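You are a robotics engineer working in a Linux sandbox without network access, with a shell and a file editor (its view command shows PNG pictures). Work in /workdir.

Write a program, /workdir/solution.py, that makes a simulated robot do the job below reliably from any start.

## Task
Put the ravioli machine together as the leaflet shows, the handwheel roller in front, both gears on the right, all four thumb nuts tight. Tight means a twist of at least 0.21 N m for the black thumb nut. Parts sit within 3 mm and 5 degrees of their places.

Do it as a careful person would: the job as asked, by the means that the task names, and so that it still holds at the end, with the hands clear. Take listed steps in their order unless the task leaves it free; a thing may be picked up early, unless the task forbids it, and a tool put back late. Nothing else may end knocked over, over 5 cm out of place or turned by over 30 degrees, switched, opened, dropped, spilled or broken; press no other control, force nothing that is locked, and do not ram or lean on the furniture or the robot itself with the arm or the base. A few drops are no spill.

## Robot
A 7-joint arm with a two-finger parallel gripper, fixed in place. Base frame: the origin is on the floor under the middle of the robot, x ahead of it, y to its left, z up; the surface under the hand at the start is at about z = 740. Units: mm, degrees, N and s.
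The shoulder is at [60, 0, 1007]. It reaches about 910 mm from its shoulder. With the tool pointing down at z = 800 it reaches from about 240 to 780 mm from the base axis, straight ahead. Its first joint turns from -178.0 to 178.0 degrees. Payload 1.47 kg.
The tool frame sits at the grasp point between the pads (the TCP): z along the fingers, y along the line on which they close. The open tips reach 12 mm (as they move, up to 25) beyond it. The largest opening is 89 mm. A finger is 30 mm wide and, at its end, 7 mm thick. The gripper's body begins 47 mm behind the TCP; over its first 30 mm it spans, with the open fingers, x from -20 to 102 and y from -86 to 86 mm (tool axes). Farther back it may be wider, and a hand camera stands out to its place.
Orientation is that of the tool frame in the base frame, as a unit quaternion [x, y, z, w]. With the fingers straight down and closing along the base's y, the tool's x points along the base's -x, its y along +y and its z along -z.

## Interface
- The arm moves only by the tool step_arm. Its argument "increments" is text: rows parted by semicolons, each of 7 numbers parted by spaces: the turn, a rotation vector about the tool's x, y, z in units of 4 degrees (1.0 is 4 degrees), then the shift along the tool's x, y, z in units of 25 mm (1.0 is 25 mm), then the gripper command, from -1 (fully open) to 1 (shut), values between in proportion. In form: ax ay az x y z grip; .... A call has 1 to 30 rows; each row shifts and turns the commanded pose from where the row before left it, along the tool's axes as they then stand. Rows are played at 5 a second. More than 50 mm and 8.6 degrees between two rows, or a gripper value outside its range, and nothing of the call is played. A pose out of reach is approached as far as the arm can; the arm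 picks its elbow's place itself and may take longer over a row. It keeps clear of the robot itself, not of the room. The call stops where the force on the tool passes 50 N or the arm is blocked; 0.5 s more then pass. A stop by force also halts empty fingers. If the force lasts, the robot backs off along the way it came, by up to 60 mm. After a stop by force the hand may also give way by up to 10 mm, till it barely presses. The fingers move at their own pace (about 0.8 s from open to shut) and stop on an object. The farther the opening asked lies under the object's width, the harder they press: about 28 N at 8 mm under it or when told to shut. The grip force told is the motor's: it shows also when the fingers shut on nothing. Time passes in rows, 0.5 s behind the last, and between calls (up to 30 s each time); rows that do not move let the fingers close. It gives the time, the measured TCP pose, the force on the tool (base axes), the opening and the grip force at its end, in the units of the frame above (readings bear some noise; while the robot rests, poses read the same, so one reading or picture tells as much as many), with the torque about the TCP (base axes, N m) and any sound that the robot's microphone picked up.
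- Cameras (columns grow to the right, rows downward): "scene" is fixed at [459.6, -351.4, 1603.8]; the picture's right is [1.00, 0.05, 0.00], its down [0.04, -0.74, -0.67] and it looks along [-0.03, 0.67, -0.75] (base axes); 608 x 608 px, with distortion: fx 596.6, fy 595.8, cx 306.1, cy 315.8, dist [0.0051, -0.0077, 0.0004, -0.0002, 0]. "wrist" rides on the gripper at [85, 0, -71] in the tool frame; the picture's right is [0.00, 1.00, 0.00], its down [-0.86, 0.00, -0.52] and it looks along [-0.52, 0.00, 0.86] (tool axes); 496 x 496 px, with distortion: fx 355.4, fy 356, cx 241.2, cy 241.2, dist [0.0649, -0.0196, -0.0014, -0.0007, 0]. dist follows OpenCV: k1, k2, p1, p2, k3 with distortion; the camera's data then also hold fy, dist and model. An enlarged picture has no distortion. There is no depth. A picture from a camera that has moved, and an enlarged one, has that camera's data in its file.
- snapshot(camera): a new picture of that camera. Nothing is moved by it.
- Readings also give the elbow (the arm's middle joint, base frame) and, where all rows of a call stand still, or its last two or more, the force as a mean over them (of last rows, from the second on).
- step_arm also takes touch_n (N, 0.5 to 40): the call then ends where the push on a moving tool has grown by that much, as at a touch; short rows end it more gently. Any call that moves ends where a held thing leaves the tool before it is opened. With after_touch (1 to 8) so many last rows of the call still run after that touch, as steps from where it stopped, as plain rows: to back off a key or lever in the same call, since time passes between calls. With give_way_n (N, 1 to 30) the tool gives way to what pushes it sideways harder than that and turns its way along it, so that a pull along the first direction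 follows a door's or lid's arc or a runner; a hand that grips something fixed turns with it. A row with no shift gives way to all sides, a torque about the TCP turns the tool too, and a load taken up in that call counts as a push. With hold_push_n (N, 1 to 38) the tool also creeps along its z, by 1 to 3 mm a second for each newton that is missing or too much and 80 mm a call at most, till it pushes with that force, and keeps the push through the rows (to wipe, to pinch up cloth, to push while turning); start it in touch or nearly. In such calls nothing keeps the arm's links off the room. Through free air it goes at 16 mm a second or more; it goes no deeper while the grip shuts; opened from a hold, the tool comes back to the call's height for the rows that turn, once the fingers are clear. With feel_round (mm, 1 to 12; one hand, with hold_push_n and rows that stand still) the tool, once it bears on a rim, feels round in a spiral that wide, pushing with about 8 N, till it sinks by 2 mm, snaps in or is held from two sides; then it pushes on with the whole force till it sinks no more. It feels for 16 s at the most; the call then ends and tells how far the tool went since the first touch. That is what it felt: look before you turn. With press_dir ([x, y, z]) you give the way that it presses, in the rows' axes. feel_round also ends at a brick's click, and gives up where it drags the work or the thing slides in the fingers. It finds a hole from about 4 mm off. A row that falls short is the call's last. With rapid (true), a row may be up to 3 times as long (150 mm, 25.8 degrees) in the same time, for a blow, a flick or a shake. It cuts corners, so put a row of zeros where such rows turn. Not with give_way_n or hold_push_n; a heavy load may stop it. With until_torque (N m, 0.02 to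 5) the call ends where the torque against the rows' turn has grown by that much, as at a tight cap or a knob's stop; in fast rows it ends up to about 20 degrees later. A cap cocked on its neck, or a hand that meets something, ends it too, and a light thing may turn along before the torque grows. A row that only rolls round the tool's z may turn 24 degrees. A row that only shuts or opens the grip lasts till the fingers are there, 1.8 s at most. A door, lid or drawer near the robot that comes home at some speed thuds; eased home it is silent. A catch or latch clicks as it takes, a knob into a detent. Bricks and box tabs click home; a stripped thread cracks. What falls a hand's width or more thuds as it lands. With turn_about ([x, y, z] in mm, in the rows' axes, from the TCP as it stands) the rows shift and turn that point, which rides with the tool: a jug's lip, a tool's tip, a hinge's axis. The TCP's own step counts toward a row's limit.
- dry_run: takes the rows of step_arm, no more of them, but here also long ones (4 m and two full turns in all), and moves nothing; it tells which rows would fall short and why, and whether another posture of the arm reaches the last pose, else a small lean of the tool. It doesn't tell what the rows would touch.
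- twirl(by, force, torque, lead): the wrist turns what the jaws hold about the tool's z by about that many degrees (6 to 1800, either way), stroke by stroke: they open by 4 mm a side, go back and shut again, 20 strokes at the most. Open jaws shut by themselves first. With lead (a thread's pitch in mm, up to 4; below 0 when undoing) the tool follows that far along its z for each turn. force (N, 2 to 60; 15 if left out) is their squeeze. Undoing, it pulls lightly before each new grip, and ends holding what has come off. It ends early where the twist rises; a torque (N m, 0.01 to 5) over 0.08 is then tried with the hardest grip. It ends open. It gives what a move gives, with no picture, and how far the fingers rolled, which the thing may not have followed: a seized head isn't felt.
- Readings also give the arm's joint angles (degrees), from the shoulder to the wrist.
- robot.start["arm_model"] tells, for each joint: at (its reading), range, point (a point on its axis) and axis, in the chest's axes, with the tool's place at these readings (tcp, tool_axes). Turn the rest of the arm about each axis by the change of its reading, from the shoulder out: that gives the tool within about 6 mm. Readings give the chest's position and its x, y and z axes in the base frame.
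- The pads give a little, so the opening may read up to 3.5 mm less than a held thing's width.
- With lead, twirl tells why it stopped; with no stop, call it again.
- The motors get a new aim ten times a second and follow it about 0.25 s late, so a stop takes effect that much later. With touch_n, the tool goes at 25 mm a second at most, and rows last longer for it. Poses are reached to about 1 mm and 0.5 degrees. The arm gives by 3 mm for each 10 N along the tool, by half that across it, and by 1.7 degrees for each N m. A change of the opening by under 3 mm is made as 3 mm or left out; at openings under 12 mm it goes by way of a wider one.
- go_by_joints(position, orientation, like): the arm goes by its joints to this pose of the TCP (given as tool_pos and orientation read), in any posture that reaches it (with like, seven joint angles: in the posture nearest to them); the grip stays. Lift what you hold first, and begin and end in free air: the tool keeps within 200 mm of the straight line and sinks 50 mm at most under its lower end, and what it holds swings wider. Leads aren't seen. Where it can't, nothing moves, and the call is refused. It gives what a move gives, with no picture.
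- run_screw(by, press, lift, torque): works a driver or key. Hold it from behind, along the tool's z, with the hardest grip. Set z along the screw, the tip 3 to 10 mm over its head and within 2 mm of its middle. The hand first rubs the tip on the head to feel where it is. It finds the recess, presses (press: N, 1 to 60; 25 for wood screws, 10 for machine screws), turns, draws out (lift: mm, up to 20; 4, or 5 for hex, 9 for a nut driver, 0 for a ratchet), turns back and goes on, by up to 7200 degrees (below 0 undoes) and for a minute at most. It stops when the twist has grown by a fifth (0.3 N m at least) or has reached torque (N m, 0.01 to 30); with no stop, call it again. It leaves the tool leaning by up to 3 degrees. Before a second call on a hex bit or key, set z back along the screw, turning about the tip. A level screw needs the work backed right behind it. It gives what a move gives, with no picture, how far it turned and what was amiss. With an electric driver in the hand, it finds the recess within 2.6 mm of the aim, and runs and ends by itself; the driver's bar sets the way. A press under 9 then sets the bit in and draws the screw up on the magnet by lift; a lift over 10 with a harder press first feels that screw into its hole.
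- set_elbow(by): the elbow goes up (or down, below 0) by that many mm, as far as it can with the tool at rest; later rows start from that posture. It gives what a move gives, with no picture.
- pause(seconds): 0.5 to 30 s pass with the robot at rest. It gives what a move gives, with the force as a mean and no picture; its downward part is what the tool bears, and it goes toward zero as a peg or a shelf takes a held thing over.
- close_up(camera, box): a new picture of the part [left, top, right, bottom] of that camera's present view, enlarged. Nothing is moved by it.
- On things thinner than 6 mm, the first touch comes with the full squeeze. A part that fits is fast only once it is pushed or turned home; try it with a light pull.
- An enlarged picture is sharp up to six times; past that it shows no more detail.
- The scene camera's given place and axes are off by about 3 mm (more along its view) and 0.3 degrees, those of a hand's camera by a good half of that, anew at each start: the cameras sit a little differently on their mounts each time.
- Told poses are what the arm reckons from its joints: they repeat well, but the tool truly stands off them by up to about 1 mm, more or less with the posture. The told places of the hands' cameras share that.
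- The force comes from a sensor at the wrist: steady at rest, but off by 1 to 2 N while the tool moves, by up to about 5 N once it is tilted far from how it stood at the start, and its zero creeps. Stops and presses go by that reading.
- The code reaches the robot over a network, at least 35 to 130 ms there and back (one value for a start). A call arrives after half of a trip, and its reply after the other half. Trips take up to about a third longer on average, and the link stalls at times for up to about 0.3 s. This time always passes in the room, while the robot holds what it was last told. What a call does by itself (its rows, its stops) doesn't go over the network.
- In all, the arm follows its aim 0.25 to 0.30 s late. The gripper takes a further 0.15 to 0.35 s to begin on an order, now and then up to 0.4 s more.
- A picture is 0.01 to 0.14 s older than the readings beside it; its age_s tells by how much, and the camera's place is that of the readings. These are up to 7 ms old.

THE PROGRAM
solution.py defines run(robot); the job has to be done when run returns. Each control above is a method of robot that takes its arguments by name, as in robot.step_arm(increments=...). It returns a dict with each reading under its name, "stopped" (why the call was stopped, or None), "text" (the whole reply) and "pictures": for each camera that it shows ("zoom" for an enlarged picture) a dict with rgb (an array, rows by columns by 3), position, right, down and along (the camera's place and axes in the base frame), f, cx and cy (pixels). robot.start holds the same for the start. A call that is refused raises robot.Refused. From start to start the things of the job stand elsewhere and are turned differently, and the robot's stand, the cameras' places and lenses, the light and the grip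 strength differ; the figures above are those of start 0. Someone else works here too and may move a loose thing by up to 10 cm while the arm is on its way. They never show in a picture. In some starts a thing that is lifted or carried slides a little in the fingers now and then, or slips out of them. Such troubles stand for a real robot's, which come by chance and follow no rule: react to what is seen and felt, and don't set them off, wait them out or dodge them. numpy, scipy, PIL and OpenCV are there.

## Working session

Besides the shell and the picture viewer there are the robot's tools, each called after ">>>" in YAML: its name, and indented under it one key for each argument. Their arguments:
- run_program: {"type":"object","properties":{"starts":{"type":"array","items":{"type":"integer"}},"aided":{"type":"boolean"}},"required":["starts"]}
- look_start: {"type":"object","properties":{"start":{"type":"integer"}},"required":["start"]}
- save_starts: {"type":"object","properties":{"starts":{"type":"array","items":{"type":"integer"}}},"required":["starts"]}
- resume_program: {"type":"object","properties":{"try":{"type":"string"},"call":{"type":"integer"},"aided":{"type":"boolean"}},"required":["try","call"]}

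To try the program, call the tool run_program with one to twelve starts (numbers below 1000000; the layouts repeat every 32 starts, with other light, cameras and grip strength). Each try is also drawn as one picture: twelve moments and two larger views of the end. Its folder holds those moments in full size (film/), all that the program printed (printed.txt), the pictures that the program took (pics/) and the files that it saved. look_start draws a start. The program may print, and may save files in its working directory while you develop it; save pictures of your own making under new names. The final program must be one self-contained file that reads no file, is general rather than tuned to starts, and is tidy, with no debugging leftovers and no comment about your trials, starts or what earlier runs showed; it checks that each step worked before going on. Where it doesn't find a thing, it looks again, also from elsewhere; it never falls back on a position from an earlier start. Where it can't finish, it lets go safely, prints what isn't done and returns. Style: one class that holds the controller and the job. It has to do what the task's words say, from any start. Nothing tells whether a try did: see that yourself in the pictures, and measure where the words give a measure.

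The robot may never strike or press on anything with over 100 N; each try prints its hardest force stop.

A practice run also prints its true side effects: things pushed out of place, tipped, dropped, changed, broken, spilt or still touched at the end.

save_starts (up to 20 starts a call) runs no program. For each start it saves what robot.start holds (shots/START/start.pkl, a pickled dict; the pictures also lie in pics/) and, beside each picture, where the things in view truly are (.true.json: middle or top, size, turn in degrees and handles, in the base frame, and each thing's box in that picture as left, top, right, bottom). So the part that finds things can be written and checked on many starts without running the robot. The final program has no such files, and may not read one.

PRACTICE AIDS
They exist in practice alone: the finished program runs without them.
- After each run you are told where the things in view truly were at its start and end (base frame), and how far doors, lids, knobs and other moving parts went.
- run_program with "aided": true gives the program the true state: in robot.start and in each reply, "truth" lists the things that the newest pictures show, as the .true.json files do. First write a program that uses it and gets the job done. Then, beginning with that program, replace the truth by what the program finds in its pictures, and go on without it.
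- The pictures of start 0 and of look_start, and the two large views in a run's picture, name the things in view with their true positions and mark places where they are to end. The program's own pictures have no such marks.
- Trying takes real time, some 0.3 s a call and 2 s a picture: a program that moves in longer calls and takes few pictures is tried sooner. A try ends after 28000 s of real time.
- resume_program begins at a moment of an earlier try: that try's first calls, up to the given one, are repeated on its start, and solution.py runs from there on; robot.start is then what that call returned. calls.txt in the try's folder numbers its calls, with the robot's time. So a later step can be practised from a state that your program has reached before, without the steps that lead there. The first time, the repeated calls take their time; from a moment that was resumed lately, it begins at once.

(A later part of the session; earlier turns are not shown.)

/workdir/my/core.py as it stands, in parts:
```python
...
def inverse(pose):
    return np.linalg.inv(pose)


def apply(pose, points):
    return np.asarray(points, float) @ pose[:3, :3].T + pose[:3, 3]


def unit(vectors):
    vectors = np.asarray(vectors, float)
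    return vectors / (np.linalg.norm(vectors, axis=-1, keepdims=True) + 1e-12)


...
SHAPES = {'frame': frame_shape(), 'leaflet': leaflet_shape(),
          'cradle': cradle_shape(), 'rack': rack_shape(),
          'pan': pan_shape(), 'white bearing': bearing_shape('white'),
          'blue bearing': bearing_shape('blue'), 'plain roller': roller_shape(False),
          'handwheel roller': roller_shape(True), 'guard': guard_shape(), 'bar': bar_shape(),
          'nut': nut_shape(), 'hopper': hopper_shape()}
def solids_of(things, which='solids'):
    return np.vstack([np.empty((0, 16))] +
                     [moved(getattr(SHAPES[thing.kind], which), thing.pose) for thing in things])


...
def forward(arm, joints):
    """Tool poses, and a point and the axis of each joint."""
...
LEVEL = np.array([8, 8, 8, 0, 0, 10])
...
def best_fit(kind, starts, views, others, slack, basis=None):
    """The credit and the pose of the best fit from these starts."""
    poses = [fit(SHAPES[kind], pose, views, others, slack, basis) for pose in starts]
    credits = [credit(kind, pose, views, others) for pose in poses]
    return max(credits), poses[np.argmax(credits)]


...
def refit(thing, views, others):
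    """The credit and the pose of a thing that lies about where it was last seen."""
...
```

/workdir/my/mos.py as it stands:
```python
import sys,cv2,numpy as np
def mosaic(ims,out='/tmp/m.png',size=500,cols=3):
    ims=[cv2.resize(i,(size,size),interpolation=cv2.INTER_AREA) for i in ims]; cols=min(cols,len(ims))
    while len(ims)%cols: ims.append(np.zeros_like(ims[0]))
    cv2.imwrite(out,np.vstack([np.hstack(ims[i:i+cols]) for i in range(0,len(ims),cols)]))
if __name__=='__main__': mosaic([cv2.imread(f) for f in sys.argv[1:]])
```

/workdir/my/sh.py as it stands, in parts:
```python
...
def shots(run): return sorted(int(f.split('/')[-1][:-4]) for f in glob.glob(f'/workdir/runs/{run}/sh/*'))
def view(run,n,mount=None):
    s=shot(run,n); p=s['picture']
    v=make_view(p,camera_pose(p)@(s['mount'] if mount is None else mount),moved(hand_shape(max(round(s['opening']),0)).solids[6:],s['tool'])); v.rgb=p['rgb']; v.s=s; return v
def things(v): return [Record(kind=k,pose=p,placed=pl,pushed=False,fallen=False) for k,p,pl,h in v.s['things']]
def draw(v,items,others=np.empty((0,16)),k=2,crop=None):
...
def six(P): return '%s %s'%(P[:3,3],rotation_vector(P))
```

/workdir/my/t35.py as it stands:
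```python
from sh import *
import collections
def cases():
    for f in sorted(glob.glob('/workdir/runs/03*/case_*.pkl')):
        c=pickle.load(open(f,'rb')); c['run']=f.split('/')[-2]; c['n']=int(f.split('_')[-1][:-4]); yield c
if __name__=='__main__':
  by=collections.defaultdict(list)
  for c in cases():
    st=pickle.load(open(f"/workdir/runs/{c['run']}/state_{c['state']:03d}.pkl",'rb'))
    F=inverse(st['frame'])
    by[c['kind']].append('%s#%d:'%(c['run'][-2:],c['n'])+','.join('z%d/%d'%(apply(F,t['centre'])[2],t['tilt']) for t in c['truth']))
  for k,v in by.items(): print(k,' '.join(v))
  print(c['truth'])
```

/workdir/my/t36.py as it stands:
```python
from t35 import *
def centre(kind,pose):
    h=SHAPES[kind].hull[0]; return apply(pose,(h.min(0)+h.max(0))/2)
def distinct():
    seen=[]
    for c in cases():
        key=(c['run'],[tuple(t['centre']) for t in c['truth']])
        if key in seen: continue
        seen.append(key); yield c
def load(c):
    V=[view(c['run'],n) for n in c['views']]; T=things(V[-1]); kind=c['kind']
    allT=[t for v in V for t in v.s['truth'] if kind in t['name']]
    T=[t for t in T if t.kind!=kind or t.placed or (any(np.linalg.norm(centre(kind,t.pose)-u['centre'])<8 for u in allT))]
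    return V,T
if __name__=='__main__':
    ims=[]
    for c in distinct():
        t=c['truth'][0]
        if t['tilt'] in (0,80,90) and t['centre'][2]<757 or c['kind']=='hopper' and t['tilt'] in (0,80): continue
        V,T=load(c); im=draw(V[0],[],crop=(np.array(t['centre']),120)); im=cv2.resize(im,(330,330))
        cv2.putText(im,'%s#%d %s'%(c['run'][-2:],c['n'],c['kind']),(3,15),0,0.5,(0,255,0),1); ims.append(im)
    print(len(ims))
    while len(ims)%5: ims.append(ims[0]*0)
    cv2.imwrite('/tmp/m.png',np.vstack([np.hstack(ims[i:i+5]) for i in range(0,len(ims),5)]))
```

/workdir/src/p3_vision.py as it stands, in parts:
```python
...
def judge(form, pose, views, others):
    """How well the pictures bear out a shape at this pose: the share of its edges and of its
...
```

View /workdir/runs/036_start141/film.png

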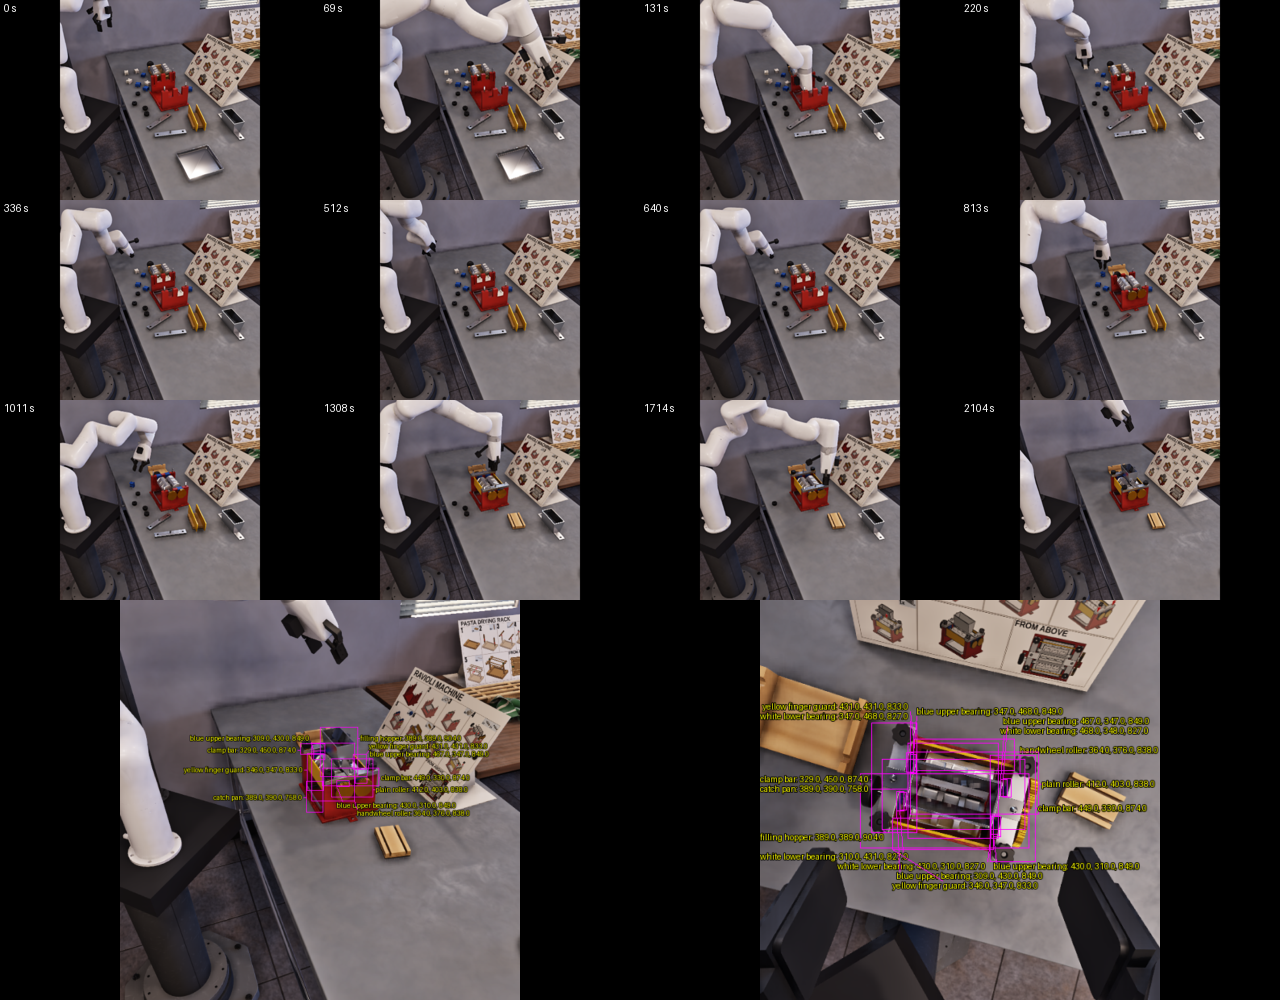

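```bash
cd /workdir; cat > /tmp/q2.py <<'E'
import sys; sys.path.insert(0,'/workdir/my')
import pickle,re,glob,os
from core import *
np.set_printoptions(precision=0,suppress=True,linewidth=200,floatmode='fixed')
for d in sorted(glob.glob('/workdir/runs/03*')):
    if not os.path.exists(d+'/log.txt'): continue
    st=sorted(glob.glob(d+'/state_*.pkl'))
    if not st: continue
    S=pickle.load(open(st[0],'rb')); arm=S['arm']; Fi=inverse(S['frame']); seen=[]
    L=open(d+'/log.txt').read().split('\n')
    for i,l in enumerate(L):
        if l.startswith('REFUSED'):
            a,b=[np.array(x.split(),float) for x in re.findall(r'\[([^\]]*)\]',l)]
            if any(np.abs(np.r_[a,b]-s).max()<6 for s in seen): continue
            seen.append(np.r_[a,b])
            T,P,_=forward(arm,np.linspace(b,a,21))
            p=T[:,:3,3]; u=unit(p[-1]-p[0]); dev=np.linalg.norm(np.cross(p-p[0],u),axis=1).max(); sink=min(p[0,2],p[-1,2])-p[:,2].min()
            if dev<150 and sink<35: print(d[-12:],a,'<-',b,'tcp',apply(Fi,p[-1]),'wr',apply(Fi,P[-1,5]),'dev %.0f sink %.0f'%(dev,sink),'FAIL' if L[i+1].startswith('Setback') else '')
E
python /tmp/q2.py | cut -c1-220 | tail -50; ls runs/036_start141/film
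```

```text
/030_start41 [120.  -1.   0. 143. -36.  68.  16.] <- [ 100.   -6.    4.  124.    1.   90. -130.] tcp [-261. -321.  109.] wr [-322. -428.  336.] dev 9 sink 0 
/030_start41 [120.  -1.   0. 143. -36.  68.  16.] <- [100.  -4.  13. 133. -17.  79. -57.] tcp [-261. -321.  109.] wr [-322. -428.  336.] dev 3 sink 0 
/030_start41 [110.  -2.   6. 138. -27.  74. -20.] <- [100.  -4.  13. 133. -17.  79. -57.] tcp [-261. -322.  134.] wr [-330. -402.  369.] dev 1 sink 0 
/030_start41 [110.  -2.   6. 138. -27.  74. -20.] <- [100.  -3.  15. 136. -22.  76. -39.] tcp [-261. -322.  134.] wr [-330. -402.  369.] dev 0 sink 0 FAIL
/030_start41 [ -37.  -43.    0.  153.   18.   98. -125.] <- [ 22. -15.   1. 153.  -2.  75. -69.] tcp [ 116. -412.  230.] wr [ 171. -484.  471.] dev 10 sink 0 
/030_start41 [ -37.  -43.    0.  153.   18.   98. -125.] <- [ -7. -29.   0. 153.   8.  86. -97.] tcp [ 116. -412.  230.] wr [ 171. -484.  471.] dev 2 sink 0 
/030_start68 [ 38. -13.   0. 144. -29. -13.  25.] <- [ 10.  15.   1. 116. -27.  45. -93.] tcp [-51.  32. 331.] wr [ -19. -216.  395.] dev 56 sink 0 
/030_start77 [  65.  -20.    0.  160. -138.   58. -116.] <- [35. 25.  2. 88. -1. 51.  2.] tcp [ -6. -46. 280.] wr [ -38. -292.  348.] dev 67 sink 7 
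00_0s.png
01_69s.png
02_131s.png
03_220s.png
04_336s.png
05_512s.png
06_640s.png
07_813s.png
08_1011s.png
09_1308s.png
10_1714s.png
11_2104s.pngTraceback (most recent call last):
  File "/tmp/q2.py", line 9, in <module>
    S=pickle.load(open(st[0],'rb')); arm=S['arm']; Fi=inverse(S['frame']); seen=[]
EOFError: Ran out of input
```

```bash
cd /workdir; df -h . | tail -1; sed -i "s#runs/03\*#runs/03[3-6]*#" /tmp/q2.py; python /tmp/q2.py | cut -c1-220 | tail -50; ./my/lg 036 141 130 146; grep -n -B2 -A3 -i "refus\|no way" runs/036_start141/calls.txt | head -30 | cut -c1-300
```

```text
/dev/vda        252G  5.2G   76G   7% /
034_start103 [ 42.  -3.   0. 141.  -9. -18. -83.] <- [ 71.  44.   3.  63.  -8.  63. -59.] tcp [ -1. -34. 300.] wr [   9. -285.  358.] dev 65 sink 0 
034_start107 [ -58.   10.    0.  123. -106.  -16.   91.] <- [ -4.  24.  -1.  95. -62.  50.  33.] tcp [ 383. -138.  196.] wr [ 342. -323.  372.] dev 81 sink 0 
034_start107 [ -58.   10.    0.  123. -106.  -16.   91.] <- [-29.  17.  -2. 109. -84.  16.  62.] tcp [ 383. -138.  196.] wr [ 342. -323.  372.] dev 19 sink 0 
034_start107 [-27. -30.   0. 150. 107.  62. 146.] <- [-12.  45.  -1.  54. -29.  82.  92.] tcp [ 39. -87. 405.] wr [ 107. -332.  447.] dev 75 sink 4 
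034_start107 [   5.  -10.    0.  165. -158.   67.  -99.] <- [-28.  50.  -1.  67. -15.  57.  69.] tcp [ 33. -85. 210.] wr [ -19. -326.  285.] dev 76 sink 0 
034_start107 [ -8.   7.   0. 130. 104. -32. -69.] <- [ 11.  11.   2. 117.  38.  34. -51.] tcp [ 249. -112.  198.] wr [  51. -167.  354.] dev 109 sink 0 
034_start107 [ -8.   7.   0. 130. 104. -32. -69.] <- [  1.   9.   1. 123.  72.   1. -61.] tcp [ 249. -112.  198.] wr [  51. -167.  354.] dev 31 sink 0 
/034_start68 [ 67.   4.   0. 134. -98. -28.  68.] <- [ 67.  15.   2. 117. -30.  26.  60.] tcp [-400. -148.  196.] wr [-194. -174.  351.] dev 55 sink 0 
/034_start68 [ 67.   4.   0. 134. -98. -28.  68.] <- [ 66.  10.   2. 126. -64.  -1.  64.] tcp [-400. -148.  196.] wr [-194. -174.  351.] dev 16 sink 0 
/034_start68 [ 25. -10.   0. 160. -33. -33. -72.] <- [ 70.  26.   2.  90.  -3.  60. -65.] tcp [  0. -34. 246.] wr [  24. -284.  307.] dev 96 sink 0 
/034_start77 [ 95.  29.   4. 105. -52.  53. -25.] <- [ 40.   9.  20. 137. -82. -23.  52.] tcp [-357.  -78.   99.] wr [-352. -218.  316.] dev 55 sink 0 
/034_start77 [ 68.  19.  12. 121. -67.  15.  14.] <- [ 40.   9.  20. 137. -82. -23.  52.] tcp [-307.  -25.  126.] wr [-194. -155.  318.] dev 10 sink 0 
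/034_start77 [ -6.  31.   0. 111. -71. -38.  42.] <- [ 47.  36.   1.  93. -46.  25.   4.] tcp [395.  28. 194.] wr [ 406. -219.  268.] dev 65 sink 0 
/034_start77 [  67.  -20.    0.  154.   57.  -22. -134.] <- [ 76.  30.   2.  97.  -6.  48. -53.] tcp [  0. -34. 301.] wr [ -52. -275.  376.] dev 78 sink 0 
/035_start68 [ 87.  44.   0.  73. -10.  91. -19.] <- [ 93.  22.  -3. 133.  83. -52. -28.] tcp [-379.  -79.  102.] wr [-444.  -73.  352.] dev 115 sink 29 
/035_start68 [ 19.  21.   5. 109. -39.  21.  62.] <- [  49.    8.   10.  121. -118.  -35.   83.] tcp [189.  97. 185.] wr [114. -75. 362.] dev 143 sink 0 
/035_start68 [ 34.  14.   7. 115. -78.  -7.  73.] <- [  49.    8.   10.  121. -118.  -35.   83.] tcp [-120.  131.  250.] wr [-26. -71. 380.] dev 41 sink 0 
036_start128 [  62.  -10.    0.  147.   44.  -21. -123.] <- [ 78.  37.   2.  88. -13.  43. -48.] tcp [  0. -34. 300.] wr [ -41. -280.  369.] dev 62 sink 0 
036_start128 [  62.  -10.    0.  147.   44.  -21. -123.] <- [ 68.  13.   3. 118.  13.  11. -84.] tcp [  0. -34. 300.] wr [ -41. -280.  369.] dev 21 sink 0 
036_start128 [ 41.  46.   0.  48.  -2. 116.  -4.] <- [  74.   64.    4.   41.  -28.   54. -127.] tcp [ 85. -22. 232.] wr [ 80.  36. 484.] dev 68 sink 0 
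036_start129 [  36.   -3.    0.  151.   75.  -47. -134.] <- [ 41.  30.   2.  92. -25.  60. -32.] tcp [ -2. -37. 247.] wr [-117. -259.  312.] dev 70 sink 3 
036_start129 [  36.   -3.    0.  151.   75.  -47. -134.] <- [ 37.  14.   2. 121.  24.   7. -82.] tcp [ -2. -37. 247.] wr [-117. -259.  312.] dev 41 sink 0 
036_start129 [ 67.   4.   0. 134.  96. -24. -70.] <- [-50. -40.   2. 168.  50.  70.  57.] tcp [-320. -149.  197.] wr [-279. -350.  353.] dev 149 sink 0 
036_start129 [ 67.   4.   0. 134.  96. -24. -70.] <- [  8. -18.   1. 151.  73.  23.  -7.] tcp [-320. -149.  197.] wr [-279. -350.  353.] dev 45 sink 0 
036_start130 [ 28.  -0.   0. 136. -46. -20. -54.] <- [ 61.  36.   2.  75.  -3.  61. -81.] tcp [  0. -34. 300.] wr [  44. -278.  370.] dev 85 sink 0 
036_start130 [ 26.  23.   0.  66.  29. 101.  74.] <- [ 25.  65.   2.  40. -33.  75. -86.] tcp [  4. -60. 377.] wr [ 109. -133.  601.] dev 9 sink 0 
036_start130 [25. 44.  1. 53. -2. 88. -6.] <- [ 25.  65.   2.  40. -33.  75. -86.] tcp [162.  -0. 228.] wr [138. -51. 480.] dev 1 sink 0 
036_start131 [  68.  -19.    0.  153.   60.  -23. -135.] <- [ 76.  32.   2.  96. -14.  40. -48.] tcp [  0. -34. 300.] wr [ -55. -274.  377.] dev 80 sink 0 
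036_start131 [  68.  -19.    0.  153.   60.  -23. -135.] <- [ 73.   6.  -0. 125.  23.   8. -92.] tcp [  0. -34. 300.] wr [ -55. -274.  377.] dev 24 sink 0 
036_start140 [ -8.  12.   0. 129. -82. -44. -44.] <- [ 48.   7.   5. 116.  -1.  57. -80.] tcp [  0. -34. 245.] wr [  54. -274.  322.] dev 110 sink 0 
036_start140 [ -8.  12.   0. 129. -82. -44. -44.] <- [ 21.  10.   2. 122. -40.   7. -64.] tcp [  0. -34. 245.] wr [  54. -274.  322.] dev 36 sink 0 
036_start140 [ -1.  26.   0.  78.  31. 109.  45.] <- [ 12.  55. -12.  69. -65.  32. -68.] tcp [-12. -90. 285.] wr [ 125. -143.  497.] dev 107 sink 0 
036_start141 [125.  42.   0. 114.  91. -58. -28.] <- [ 99.  47.   2.  85.  55.  12. -12.] tcp [-374. -182.  102.] wr [-396. -431.  167.] dev 27 sink 22 
036_start141 [112.  44.   1. 100.  73. -23. -20.] <- [ 99.  47.   2.  85.  55.  12. -12.] tcp [-510. -110.   73.] wr [-427. -314.  208.] dev 9 sink 0 
036_start141 [112.  44.   1. 100.  73. -23. -20.] <- [103.  46.   4.  93.  60.  -7. -13.] tcp [-510. -110.   73.] wr [-427. -314.  208.] dev 2 sink 0 
036_start141 [111.  29.   2. 117.  32.  -8. -65.] <- [  96.   12.    5.  119.  -23.   41. -107.] tcp [-540. -209.  116.] wr [-368. -340.  259.] dev 22 sink 0 
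036_start141 [111.  29.   2. 117.  32.  -8. -65.] <- [100.  21.   8. 118.   1.  17. -84.] tcp [-540. -209.  116.] wr [-368. -340.  259.] dev 11 sink 0 
036_start141 [111.  29.   2. 117.  32.  -8. -65.] <- [104.  25.   6. 118.  14.   5. -72.] tcp [-540. -209.  116.] wr [-368. -340.  259.] dev 4 sink 0 
036_start141 [  67.  -20.    0.  154.   58.  -23. -134.] <- [ 74.  30.   4.  97.  -8.  47. -49.] tcp [  0. -34. 300.] wr [ -53. -275.  376.] dev 79 sink 0 
036_start141 [-10.   7.   0. 129. -97. -20.  77.] <- [ 36.  22.   2.  94. -51.  56.  35.] tcp [373. -91. 196.] wr [ 354. -291.  359.] dev 87 sink 0 
036_start141 [-10.   7.   0. 129. -97. -20.  77.] <- [ 13.  14.   1. 111. -74.  18.  55.] tcp [373. -91. 196.] wr [ 354. -291.  359.] dev 18 sink 0 
/036_start43 [-15.   4.   0. 100.  29.  86.  70.] <- [-14.  53.  -0.  60. -33.  60. -94.] tcp [  5. -60. 325.] wr [ 106. -132.  552.] dev 9 sink 0 
   #130 301s step_ [ 85.1  27.1 197.9] F[-0.2 -0.1  0.0] w30.5 
frame error [-0.6  0.5  0.0] [-0.0 -0.0 -0.1]
SEEN1 white bearing off [-0.0  0.0  0.3] [-0.1 -0.1  0.3] credit 0.39 TRUE-ours [-0.0  0.8  0.0] tilt 0
== #131 white bearing -> [ 85.0 -26.5  76.0]  from [-379.8  -84.7   25.4] w33 c3.0 tilt60 | STAGE drop 0.0 tilt30 (22s cpu)
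   #132 325s step_ [ 84.9  27.0 222.3] F[-0.2  0.0 -0.1] w30.5 
   #133 327s go_by [-361.3    8.3  166.4] F[0.1 0.0 0.0] w30.5 
   #134 329s step_t [-359.6   10.2  140.4] F[-0.1  0.3  0.0] w30.5 
   #135 330s step_ [-359.6   10.1  140.3] F[-0.2  0.3  0.1] w87.9 
   #137 332s step_ [-359.6   10.1  140.3] F[0.0 0.2 0.1] w43.1 
REFUSED go_by_joints [125.3  41.9   0.0 114.5  91.4 -57.5 -27.6] from [74.7 52.4 -0.1 54.5 23.5 84.2  1.3]
   #138 334s go_by [-569.0  -59.5   94.2] F[ 0.0 -0.1  0.0] w43.1 
REFUSED go_by_joints [125.3  41.9   0.0 114.5  91.4 -57.5 -27.6] from [ 98.9  47.0   1.6  84.9  55.1  12.4 -11.6]
REFUSED go_by_joints [112.1  44.4   0.8  99.7  73.2 -22.6 -19.6] from [ 98.9  47.0   1.6  84.9  55.1  12.4 -11.6]
   #139 336s go_by [-553.0  -82.4   81.2] F[-0.2 -0.1 -0.2] w43.1 
REFUSED go_by_joints [112.1  44.4   0.8  99.7  73.2 -22.6 -19.6] from [102.7  45.6   4.5  93.2  59.7  -6.8 -13.2]
line_up moved [0.0 0.0 0.0] [  0.0   0.0 180.0] credit 0.19 TRUE-ours [ 0.6  0.5 -3.4] tilt 0
Setback: it found no way there; nothing moved.
RECOVER spot [-379.8  -84.7   25.4] truth [-85 -26  87]/0 [-379  -84   11]/0 [85 27 87]/0 [-85  27  87]/0
   #141 338s go_by [-386.5  -76.0  237.7] F[-0.2 -0.1  0.1] w43.1 
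   #142 340s step_ [-386.6  -76.1  237.3] F[-0.1 -0.1  0.0] w88.8 
   #144 343s go_by [-362.5  -99.9  236.8] F[ 0.2 -0.3  0.3] w88.8 
gather 2 views 0s:  lacking []
== #145 white bearing -> [ 85.0 -26.5  76.0]  from [-379.7  -84.7   25.4] w33 c3.0 tilt60 | STAGE drop 0.0 tilt30 (23s cpu)
   #146 375s go_by [-381.0 -175.3  145.5] F[-0.2 -0.2 -0.2] w88.8 
```

View /workdir/runs/036_start141/film/04_336s.png

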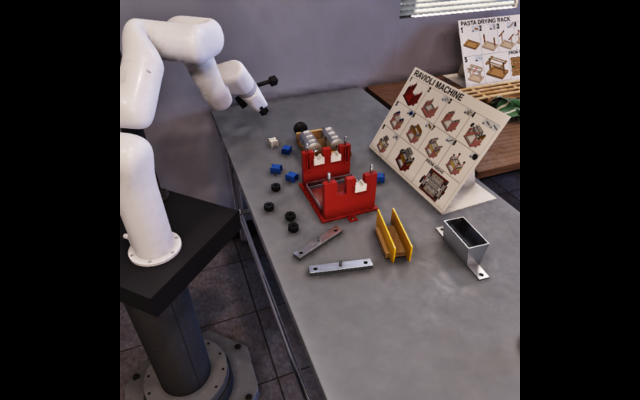

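```bash
cd /workdir; cat my/sh.py; cat my/t40.py; ./my/lg 036 141 84 117 | grep -v "^   #" | cut -c1-170; grep "^frame" runs/036_*/log.txt | grep -v error; grep "line_up" runs/036_start141/log.txt | head -12
```

```text
import sys; sys.path.insert(0,'/workdir/my')
import pickle, glob, time, numpy as np, cv2, core as C
from core import *
from mos import mosaic
np.set_printoptions(precision=1,suppress=True,linewidth=200)
def shot(run,n):
    s=pickle.load(open(f'/workdir/runs/{run}/sh/{n:03d}.pkl','rb')); s['picture']['rgb']=cv2.imdecode(s['picture']['rgb'],1); return s
def shots(run): return sorted(int(f.split('/')[-1][:-4]) for f in glob.glob(f'/workdir/runs/{run}/sh/*'))
def view(run,n,mount=None):
    s=shot(run,n); p=s['picture']
    v=make_view(p,camera_pose(p)@(s['mount'] if mount is None else mount),moved(hand_shape(max(round(s['opening']),0)).solids[6:],s['tool'])); v.rgb=p['rgb']; v.s=s; return v
def things(v): return [Record(kind=k,pose=p,placed=pl,pushed=False,fallen=False) for k,p,pl,h in v.s['things']]
def draw(v,items,others=np.empty((0,16)),k=2,crop=None):
    im=cv2.resize(v.rgb[:,:,::-1],None,fx=k,fy=k,interpolation=cv2.INTER_CUBIC)
    for i,(kind,pose) in enumerate(items):
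        pts,_=visible_edges(v,SHAPES[kind],pose,others)
        if len(pts):
            for x,y in (project(v,apply(pose,pts))[0]+0.5)*k-0.5: cv2.circle(im,(int(round(x)),int(round(y))),1,[(0,255,0),(255,0,255),(255,255,0)][i%3],-1)
    if crop is not None:
        c,r=crop; r=int(k*r*v.focal[0]/np.linalg.norm(c-v.camera[:3,3])); x,y=project(v,np.array([c]))[0][0]*k
        im=cv2.getRectSubPix(im,(2*r,2*r),(float(np.clip(x,0,k*495)),float(np.clip(y,0,k*495))))
    return im
def six(P): return '%s %s'%(P[:3,3],rotation_vector(P))
from t36 import *
import multiprocessing as mp
def one(c):
    cv2.setNumThreads(1)
    V,T=load(c); kind=c['kind']; t0=time.process_time()
    area=(shift(*c['truth'][0]['centre'][:2],TABLE)@shift(30,-20),both(130),both(130))
    r=find_fallen(kind,V[:2],T,area,LIKELY); s='%s#%d %s %.0fs '%(c['run'][-2:],c['n'],kind[:3],time.process_time()-t0)
    if not r: return s+'NONE',None
    p=r[0].pose; t=min(c['truth'],key=lambda t:np.linalg.norm(centre(kind,p)-t['centre'])); o=solids_of(T,'walls')
    s+='%.2f e%.0f/%.0f'%(credit(kind,p,V[:2],o),np.linalg.norm(centre(kind,p)-t['centre']),abs(np.degrees(np.arccos(np.clip(p[2,2],-1,1)))-t['tilt']))
    return s,p
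if __name__=='__main__':
    cs=[c for c in distinct() if c['run'][:3] in sys.argv[1:] and c['run']!='030_start41' and c['truth']]
    out=list(mp.Pool(2).imap(one,cs)); print(' | '.join(s for s,p in out)); pickle.dump(list(zip(cs,out)),open('/tmp/t40.pkl','wb'))
Setback: the white bearing slipped out of the fingers.
RECOVER spot [-383.4 -158.0   23.8] truth [-383 -158   11]/0 [-379  -84   11]/0 [-192  -64   11]/0 [-85  27  87]/0
gather recheck: -whi ->[-384 -158    0][-0.0  0.0  1.0]
gather 2 views 12s: whi[-380  -82    3]up[ 0.2 -0.0  1.0]c55 lacking []
== #90 white bearing -> [-85.0 -26.5  76.0]  from [-384.1 -158.5    0.0] w25 c0.0 tilt0 | seat drop 0.0 tilt0 (2s cpu)
line_up moved [ 0.1 -0.4  0.0] [  -0.0   -0.0 -179.1] credit 0.51 TRUE-ours [ 0.5  0.0 -0.0] tilt 0
in hand moved [-0.0 -0.0  0.1] [ 0.0 -0.0 -0.0] credit 0.29 TRUE-ours [ 0.2 -0.4 -0.2] tilt 0
frame error [-0.4  0.2  0.2] [-0.0 -0.0  0.1]
frame error [-0.4  1.4  0.1] [-0.0 -0.0  0.1]
SEEN1 white bearing off [-0.1  0.0  1.6] [-0.0 -0.3  0.7] credit 0.48 TRUE-ours [0.1 0.7 0.0] tilt 0
== #105 white bearing -> [85.0 26.5 76.0]  from [-380.4  -81.8    2.9] w25 c0.0 tilt10 | seat drop 0.0 tilt0 (1s cpu)
line_up moved [0.0 0.0 0.0] [  0.0  -0.0 180.0] credit 0.28 TRUE-ours [ 1.1 -0.5 -2.8] tilt 0
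Setback: the white bearing is not where it was.
RECOVER spot [-380.4  -81.8    2.9] truth [-85 -26  87]/0 [-379  -84   11]/0 [-192  -64   11]/0 [-85  27  87]/0
gather recheck: -whi ->[-380  -85   25][-0.0 -0.0 -1.0]
gather 2 views 0s:  lacking []
== #117 white bearing -> [85.0 26.5 76.0]  from [-191.6  -65.4    0.0] w25 c0.0 tilt0 | seat drop 0.0 tilt0 (1s cpu)
runs/036_start128/log.txt:frame [424.1 424.5 740.0] [  0.0   0.0 -44.9] mount [ 1.7 -1.1 -0.2] [-0.2 -0.1 -0.1]
runs/036_start129/log.txt:frame [549.6  49.9 740.0] [ -0.0   0.0 -90.2] mount [ 2.4  1.0 -0.5] [0.0 0.2 0.1]
runs/036_start130/log.txt:frame [530.2 389.5 740.0] [ -0.0  -0.0 -45.0] mount [ 0.7 -0.7  3.7] [-0.0 -0.1 -0.1]
runs/036_start131/log.txt:frame [388.4 389.1 740.0] [  0.0   0.0 -45.1] mount [ 1.9 -0.2  1.8] [-0.1 -0.1 -0.0]
runs/036_start140/log.txt:frame [600.5 176.9 740.0] [ -0.0   0.0 -45.0] mount [-0.2  0.1  2.2] [ 0.0 -0.1  0.1]
runs/036_start141/log.txt:frame [388.5 388.5 740.0] [  0.0   0.0 -44.8] mount [ 1.3 -2.5 -0.4] [-0.2  0.1 -0.0]
runs/036_start142/log.txt:frame [459.7 318.9 740.0] [  0.0  -0.0 -44.9] mount [ 0.6 -1.4  1.4] [-0.2 -0.1 -0.1]
runs/036_start143/log.txt:frame [548.9   0.0 740.0] [ -0.0   0.0 -89.8] mount [0.2 0.2 2.3] [-0.0  0.1 -0.1]
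runs/036_start41/log.txt:frame [424.5 353.1 740.0] [ -0.0  -0.0 -44.9] mount [-2.3 -0.1 -1.6] [-0.0 -0.3  0.1]
runs/036_start43/log.txt:frame [601.0  -1.0 740.0] [  0.0   0.0 -89.9] mount [-0.5 -2.1 -2.0] [-0.0  0.1 -0.1]
line_up moved [-0.5 -2.7 -0.0] [  -0.0   -0.0 -179.9] credit 0.46 TRUE-ours [0.0 0.7 0.0] tilt 0
line_up moved [0.3 1.7 0.0] [ -0.0   0.0 179.0] credit 0.50 TRUE-ours [ 0.2 -0.1  0.0] tilt 0
line_up moved [1.5 0.4 0.0] [ -0.0   0.0 178.9] credit 0.46 TRUE-ours [ 0.4 -0.0  0.0] tilt 0
line_up moved [ 0.1 -0.4  0.0] [  -0.0   -0.0 -179.1] credit 0.51 TRUE-ours [ 0.5  0.0 -0.0] tilt 0
line_up moved [0.0 0.0 0.0] [  0.0  -0.0 180.0] credit 0.28 TRUE-ours [ 1.1 -0.5 -2.8] tilt 0
line_up moved [1.0 0.0 0.0] [ -0.0   0.0 178.8] credit 0.45 TRUE-ours [0.2 0.1 0.0] tilt 0
line_up moved [0.0 0.0 0.0] [  0.0   0.0 180.0] credit 0.19 TRUE-ours [ 0.6  0.5 -3.4] tilt 0
line_up moved [-0.0 -0.0  0.0] [ 0.0  0.0 -0.0] credit 0.19 TRUE-ours [ 0.4  0.5 -3.4] tilt 0
line_up moved [-0.0 -0.0  0.0] [-0.0  0.0  0.0] credit 0.18 TRUE-ours [ 0.7  0.3 -3.4] tilt 0
line_up moved [0.0 0.0 0.0] [0.0 0.0 0.0] credit 0.16 TRUE-ours [ 0.7  0.7 -3.4] tilt 0
line_up moved [-0.0 -0.0  0.0] [ 0.0  0.0 -0.0] credit 0.17 TRUE-ours [ 0.5  0.5 -3.4] tilt 0
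line_up moved [-0.0  0.0  0.0] [0.0 0.0 0.0] credit 0.22 TRUE-ours [ 0.6  1.0 -3.4] tilt 0
```

```bash
cd /workdir/my; cat mos.py; cat t36.py | head -40; cat > t50.py <<'E'
from sh import *
run='036_start141'; S=shots(run); print([n for n in S if 80<n<150])
ims=[]
for ns in ([88,90],[n for n in S if 110<n<=117][-2:]):
    ns=[n for n in ns if n in S]
    V=[view(run,n) for n in ns]; T=things(view(run,ns[0])); F=V[0].s['frame']
    T0=things(view(run,[n for n in S if n<84][-1]))
    t=min([t for t in T0 if t.kind=='white bearing'],key=lambda t:np.linalg.norm(apply(inverse(F),t.pose[:3,3])-(-379,-84,0)))
    o=solids_of([x for x in T if np.linalg.norm((x.pose-t.pose)[:3,3])>20],'walls')
    print(ns,six(inverse(F)@t.pose))
    sure,p=refit(t,V,o); print(' flat',sure,six(inverse(F)@p),judge(SHAPES[t.kind],p,V,o))
    for v in V:
        s,q=refit(t,[v],o); print('  single',s,six(inverse(F)@q),judge(SHAPES[t.kind],q,[v],o),apply(inverse(F),v.camera[:3,3]))
        ims.append(cv2.resize(draw(v,[(t.kind,p)],k=6,crop=(p[:3,3],45)),(400,400)))
    s,q=best_fit(t.kind,[p],V,o,LEVEL); print(' level',s,six(inverse(F)@q))
cv2.imwrite('a.png',np.hstack(ims))
E
python t50.py
```

```text
import sys,cv2,numpy as np
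def mosaic(ims,out='/tmp/m.png',size=500,cols=3):
    ims=[cv2.resize(i,(size,size),interpolation=cv2.INTER_AREA) for i in ims]; cols=min(cols,len(ims))
    while len(ims)%cols: ims.append(np.zeros_like(ims[0]))
    cv2.imwrite(out,np.vstack([np.hstack(ims[i:i+cols]) for i in range(0,len(ims),cols)]))
if __name__=='__main__': mosaic([cv2.imread(f) for f in sys.argv[1:]])
from t35 import *
def centre(kind,pose):
    h=SHAPES[kind].hull[0]; return apply(pose,(h.min(0)+h.max(0))/2)
def distinct():
    seen=[]
    for c in cases():
        key=(c['run'],[tuple(t['centre']) for t in c['truth']])
        if key in seen: continue
        seen.append(key); yield c
def load(c):
    V=[view(c['run'],n) for n in c['views']]; T=things(V[-1]); kind=c['kind']
    allT=[t for v in V for t in v.s['truth'] if kind in t['name']]
    T=[t for t in T if t.kind!=kind or t.placed or (any(np.linalg.norm(centre(kind,t.pose)-u['centre'])<8 for u in allT))]
    return V,T
if __name__=='__main__':
    ims=[]
    for c in distinct():
        t=c['truth'][0]
        if t['tilt'] in (0,80,90) and t['centre'][2]<757 or c['kind']=='hopper' and t['tilt'] in (0,80): continue
        V,T=load(c); im=draw(V[0],[],crop=(np.array(t['centre']),120)); im=cv2.resize(im,(330,330))
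        cv2.putText(im,'%s#%d %s'%(c['run'][-2:],c['n'],c['kind']),(3,15),0,0.5,(0,255,0),1); ims.append(im)
    print(len(ims))
    while len(ims)%5: ims.append(ims[0]*0)
    cv2.imwrite('/tmp/m.png',np.vstack([np.hstack(ims[i:i+5]) for i in range(0,len(ims),5)]))
[81, 88, 90, 92, 95, 101, 105, 108, 111, 115, 117, 120, 127, 131, 136, 143, 145, 147]
[88, 90] [-379.4  -86.6   -0. ] [-0.   0.  93.2]
 flat 0.38527688464316495 [-380.3  -84.7    0. ] [-0.  -0.  93.5] namespace(edges=np.float64(0.535590948562335), colour=np.float64(0.6895180482560348), seen=2.8404255319148937)
  single 0.35443409918057817 [-379.7  -84.1   -0. ] [-0.   0.  93.5] namespace(edges=np.float64(0.5364722418447557), colour=np.float64(0.6783377303738758), seen=1.446808510638298) [-453.6 -154.9  333.2]
  single 0.45303406410542263 [-380.7  -84.4   -0. ] [-0.  -0.  93.2] namespace(edges=np.float64(0.6104553393556404), colour=np.float64(0.8182300491693021), seen=1.4202127659574468) [-312.5 -156.9  332.6]
 level 0.43284909641254443 [-380.3  -85.     2.6] [-0.  -0.  93.5]
[115, 117] [-379.4  -86.6   -0. ] [-0.   0.  93.2]
 flat 0.4988116513917609 [-379.8  -84.5    0. ] [ 0.  -0.  92.9] namespace(edges=np.float64(0.6021734843440744), colour=np.float64(0.8783840573876085), seen=2.393617021276596)
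  single 0.475197287902425 [-379.5  -84.4   -0. ] [-0.  -0.  92.9] namespace(edges=np.float64(0.6470000257383732), colour=np.float64(0.8296180464744223), seen=1.2553191489361701) [-451.   -79.1  332.8]
  single 0.49360862251388593 [-380.2  -84.8   -0. ] [-0.   0.  92.2] namespace(edges=np.float64(0.6089202178644344), colour=np.float64(0.9814519087118762), seen=1.148936170212766) [-309.4  -80.5  333. ]
 level 0.543791807352679 [-379.9  -84.6    2.2] [ 0. -0. 93.]
```

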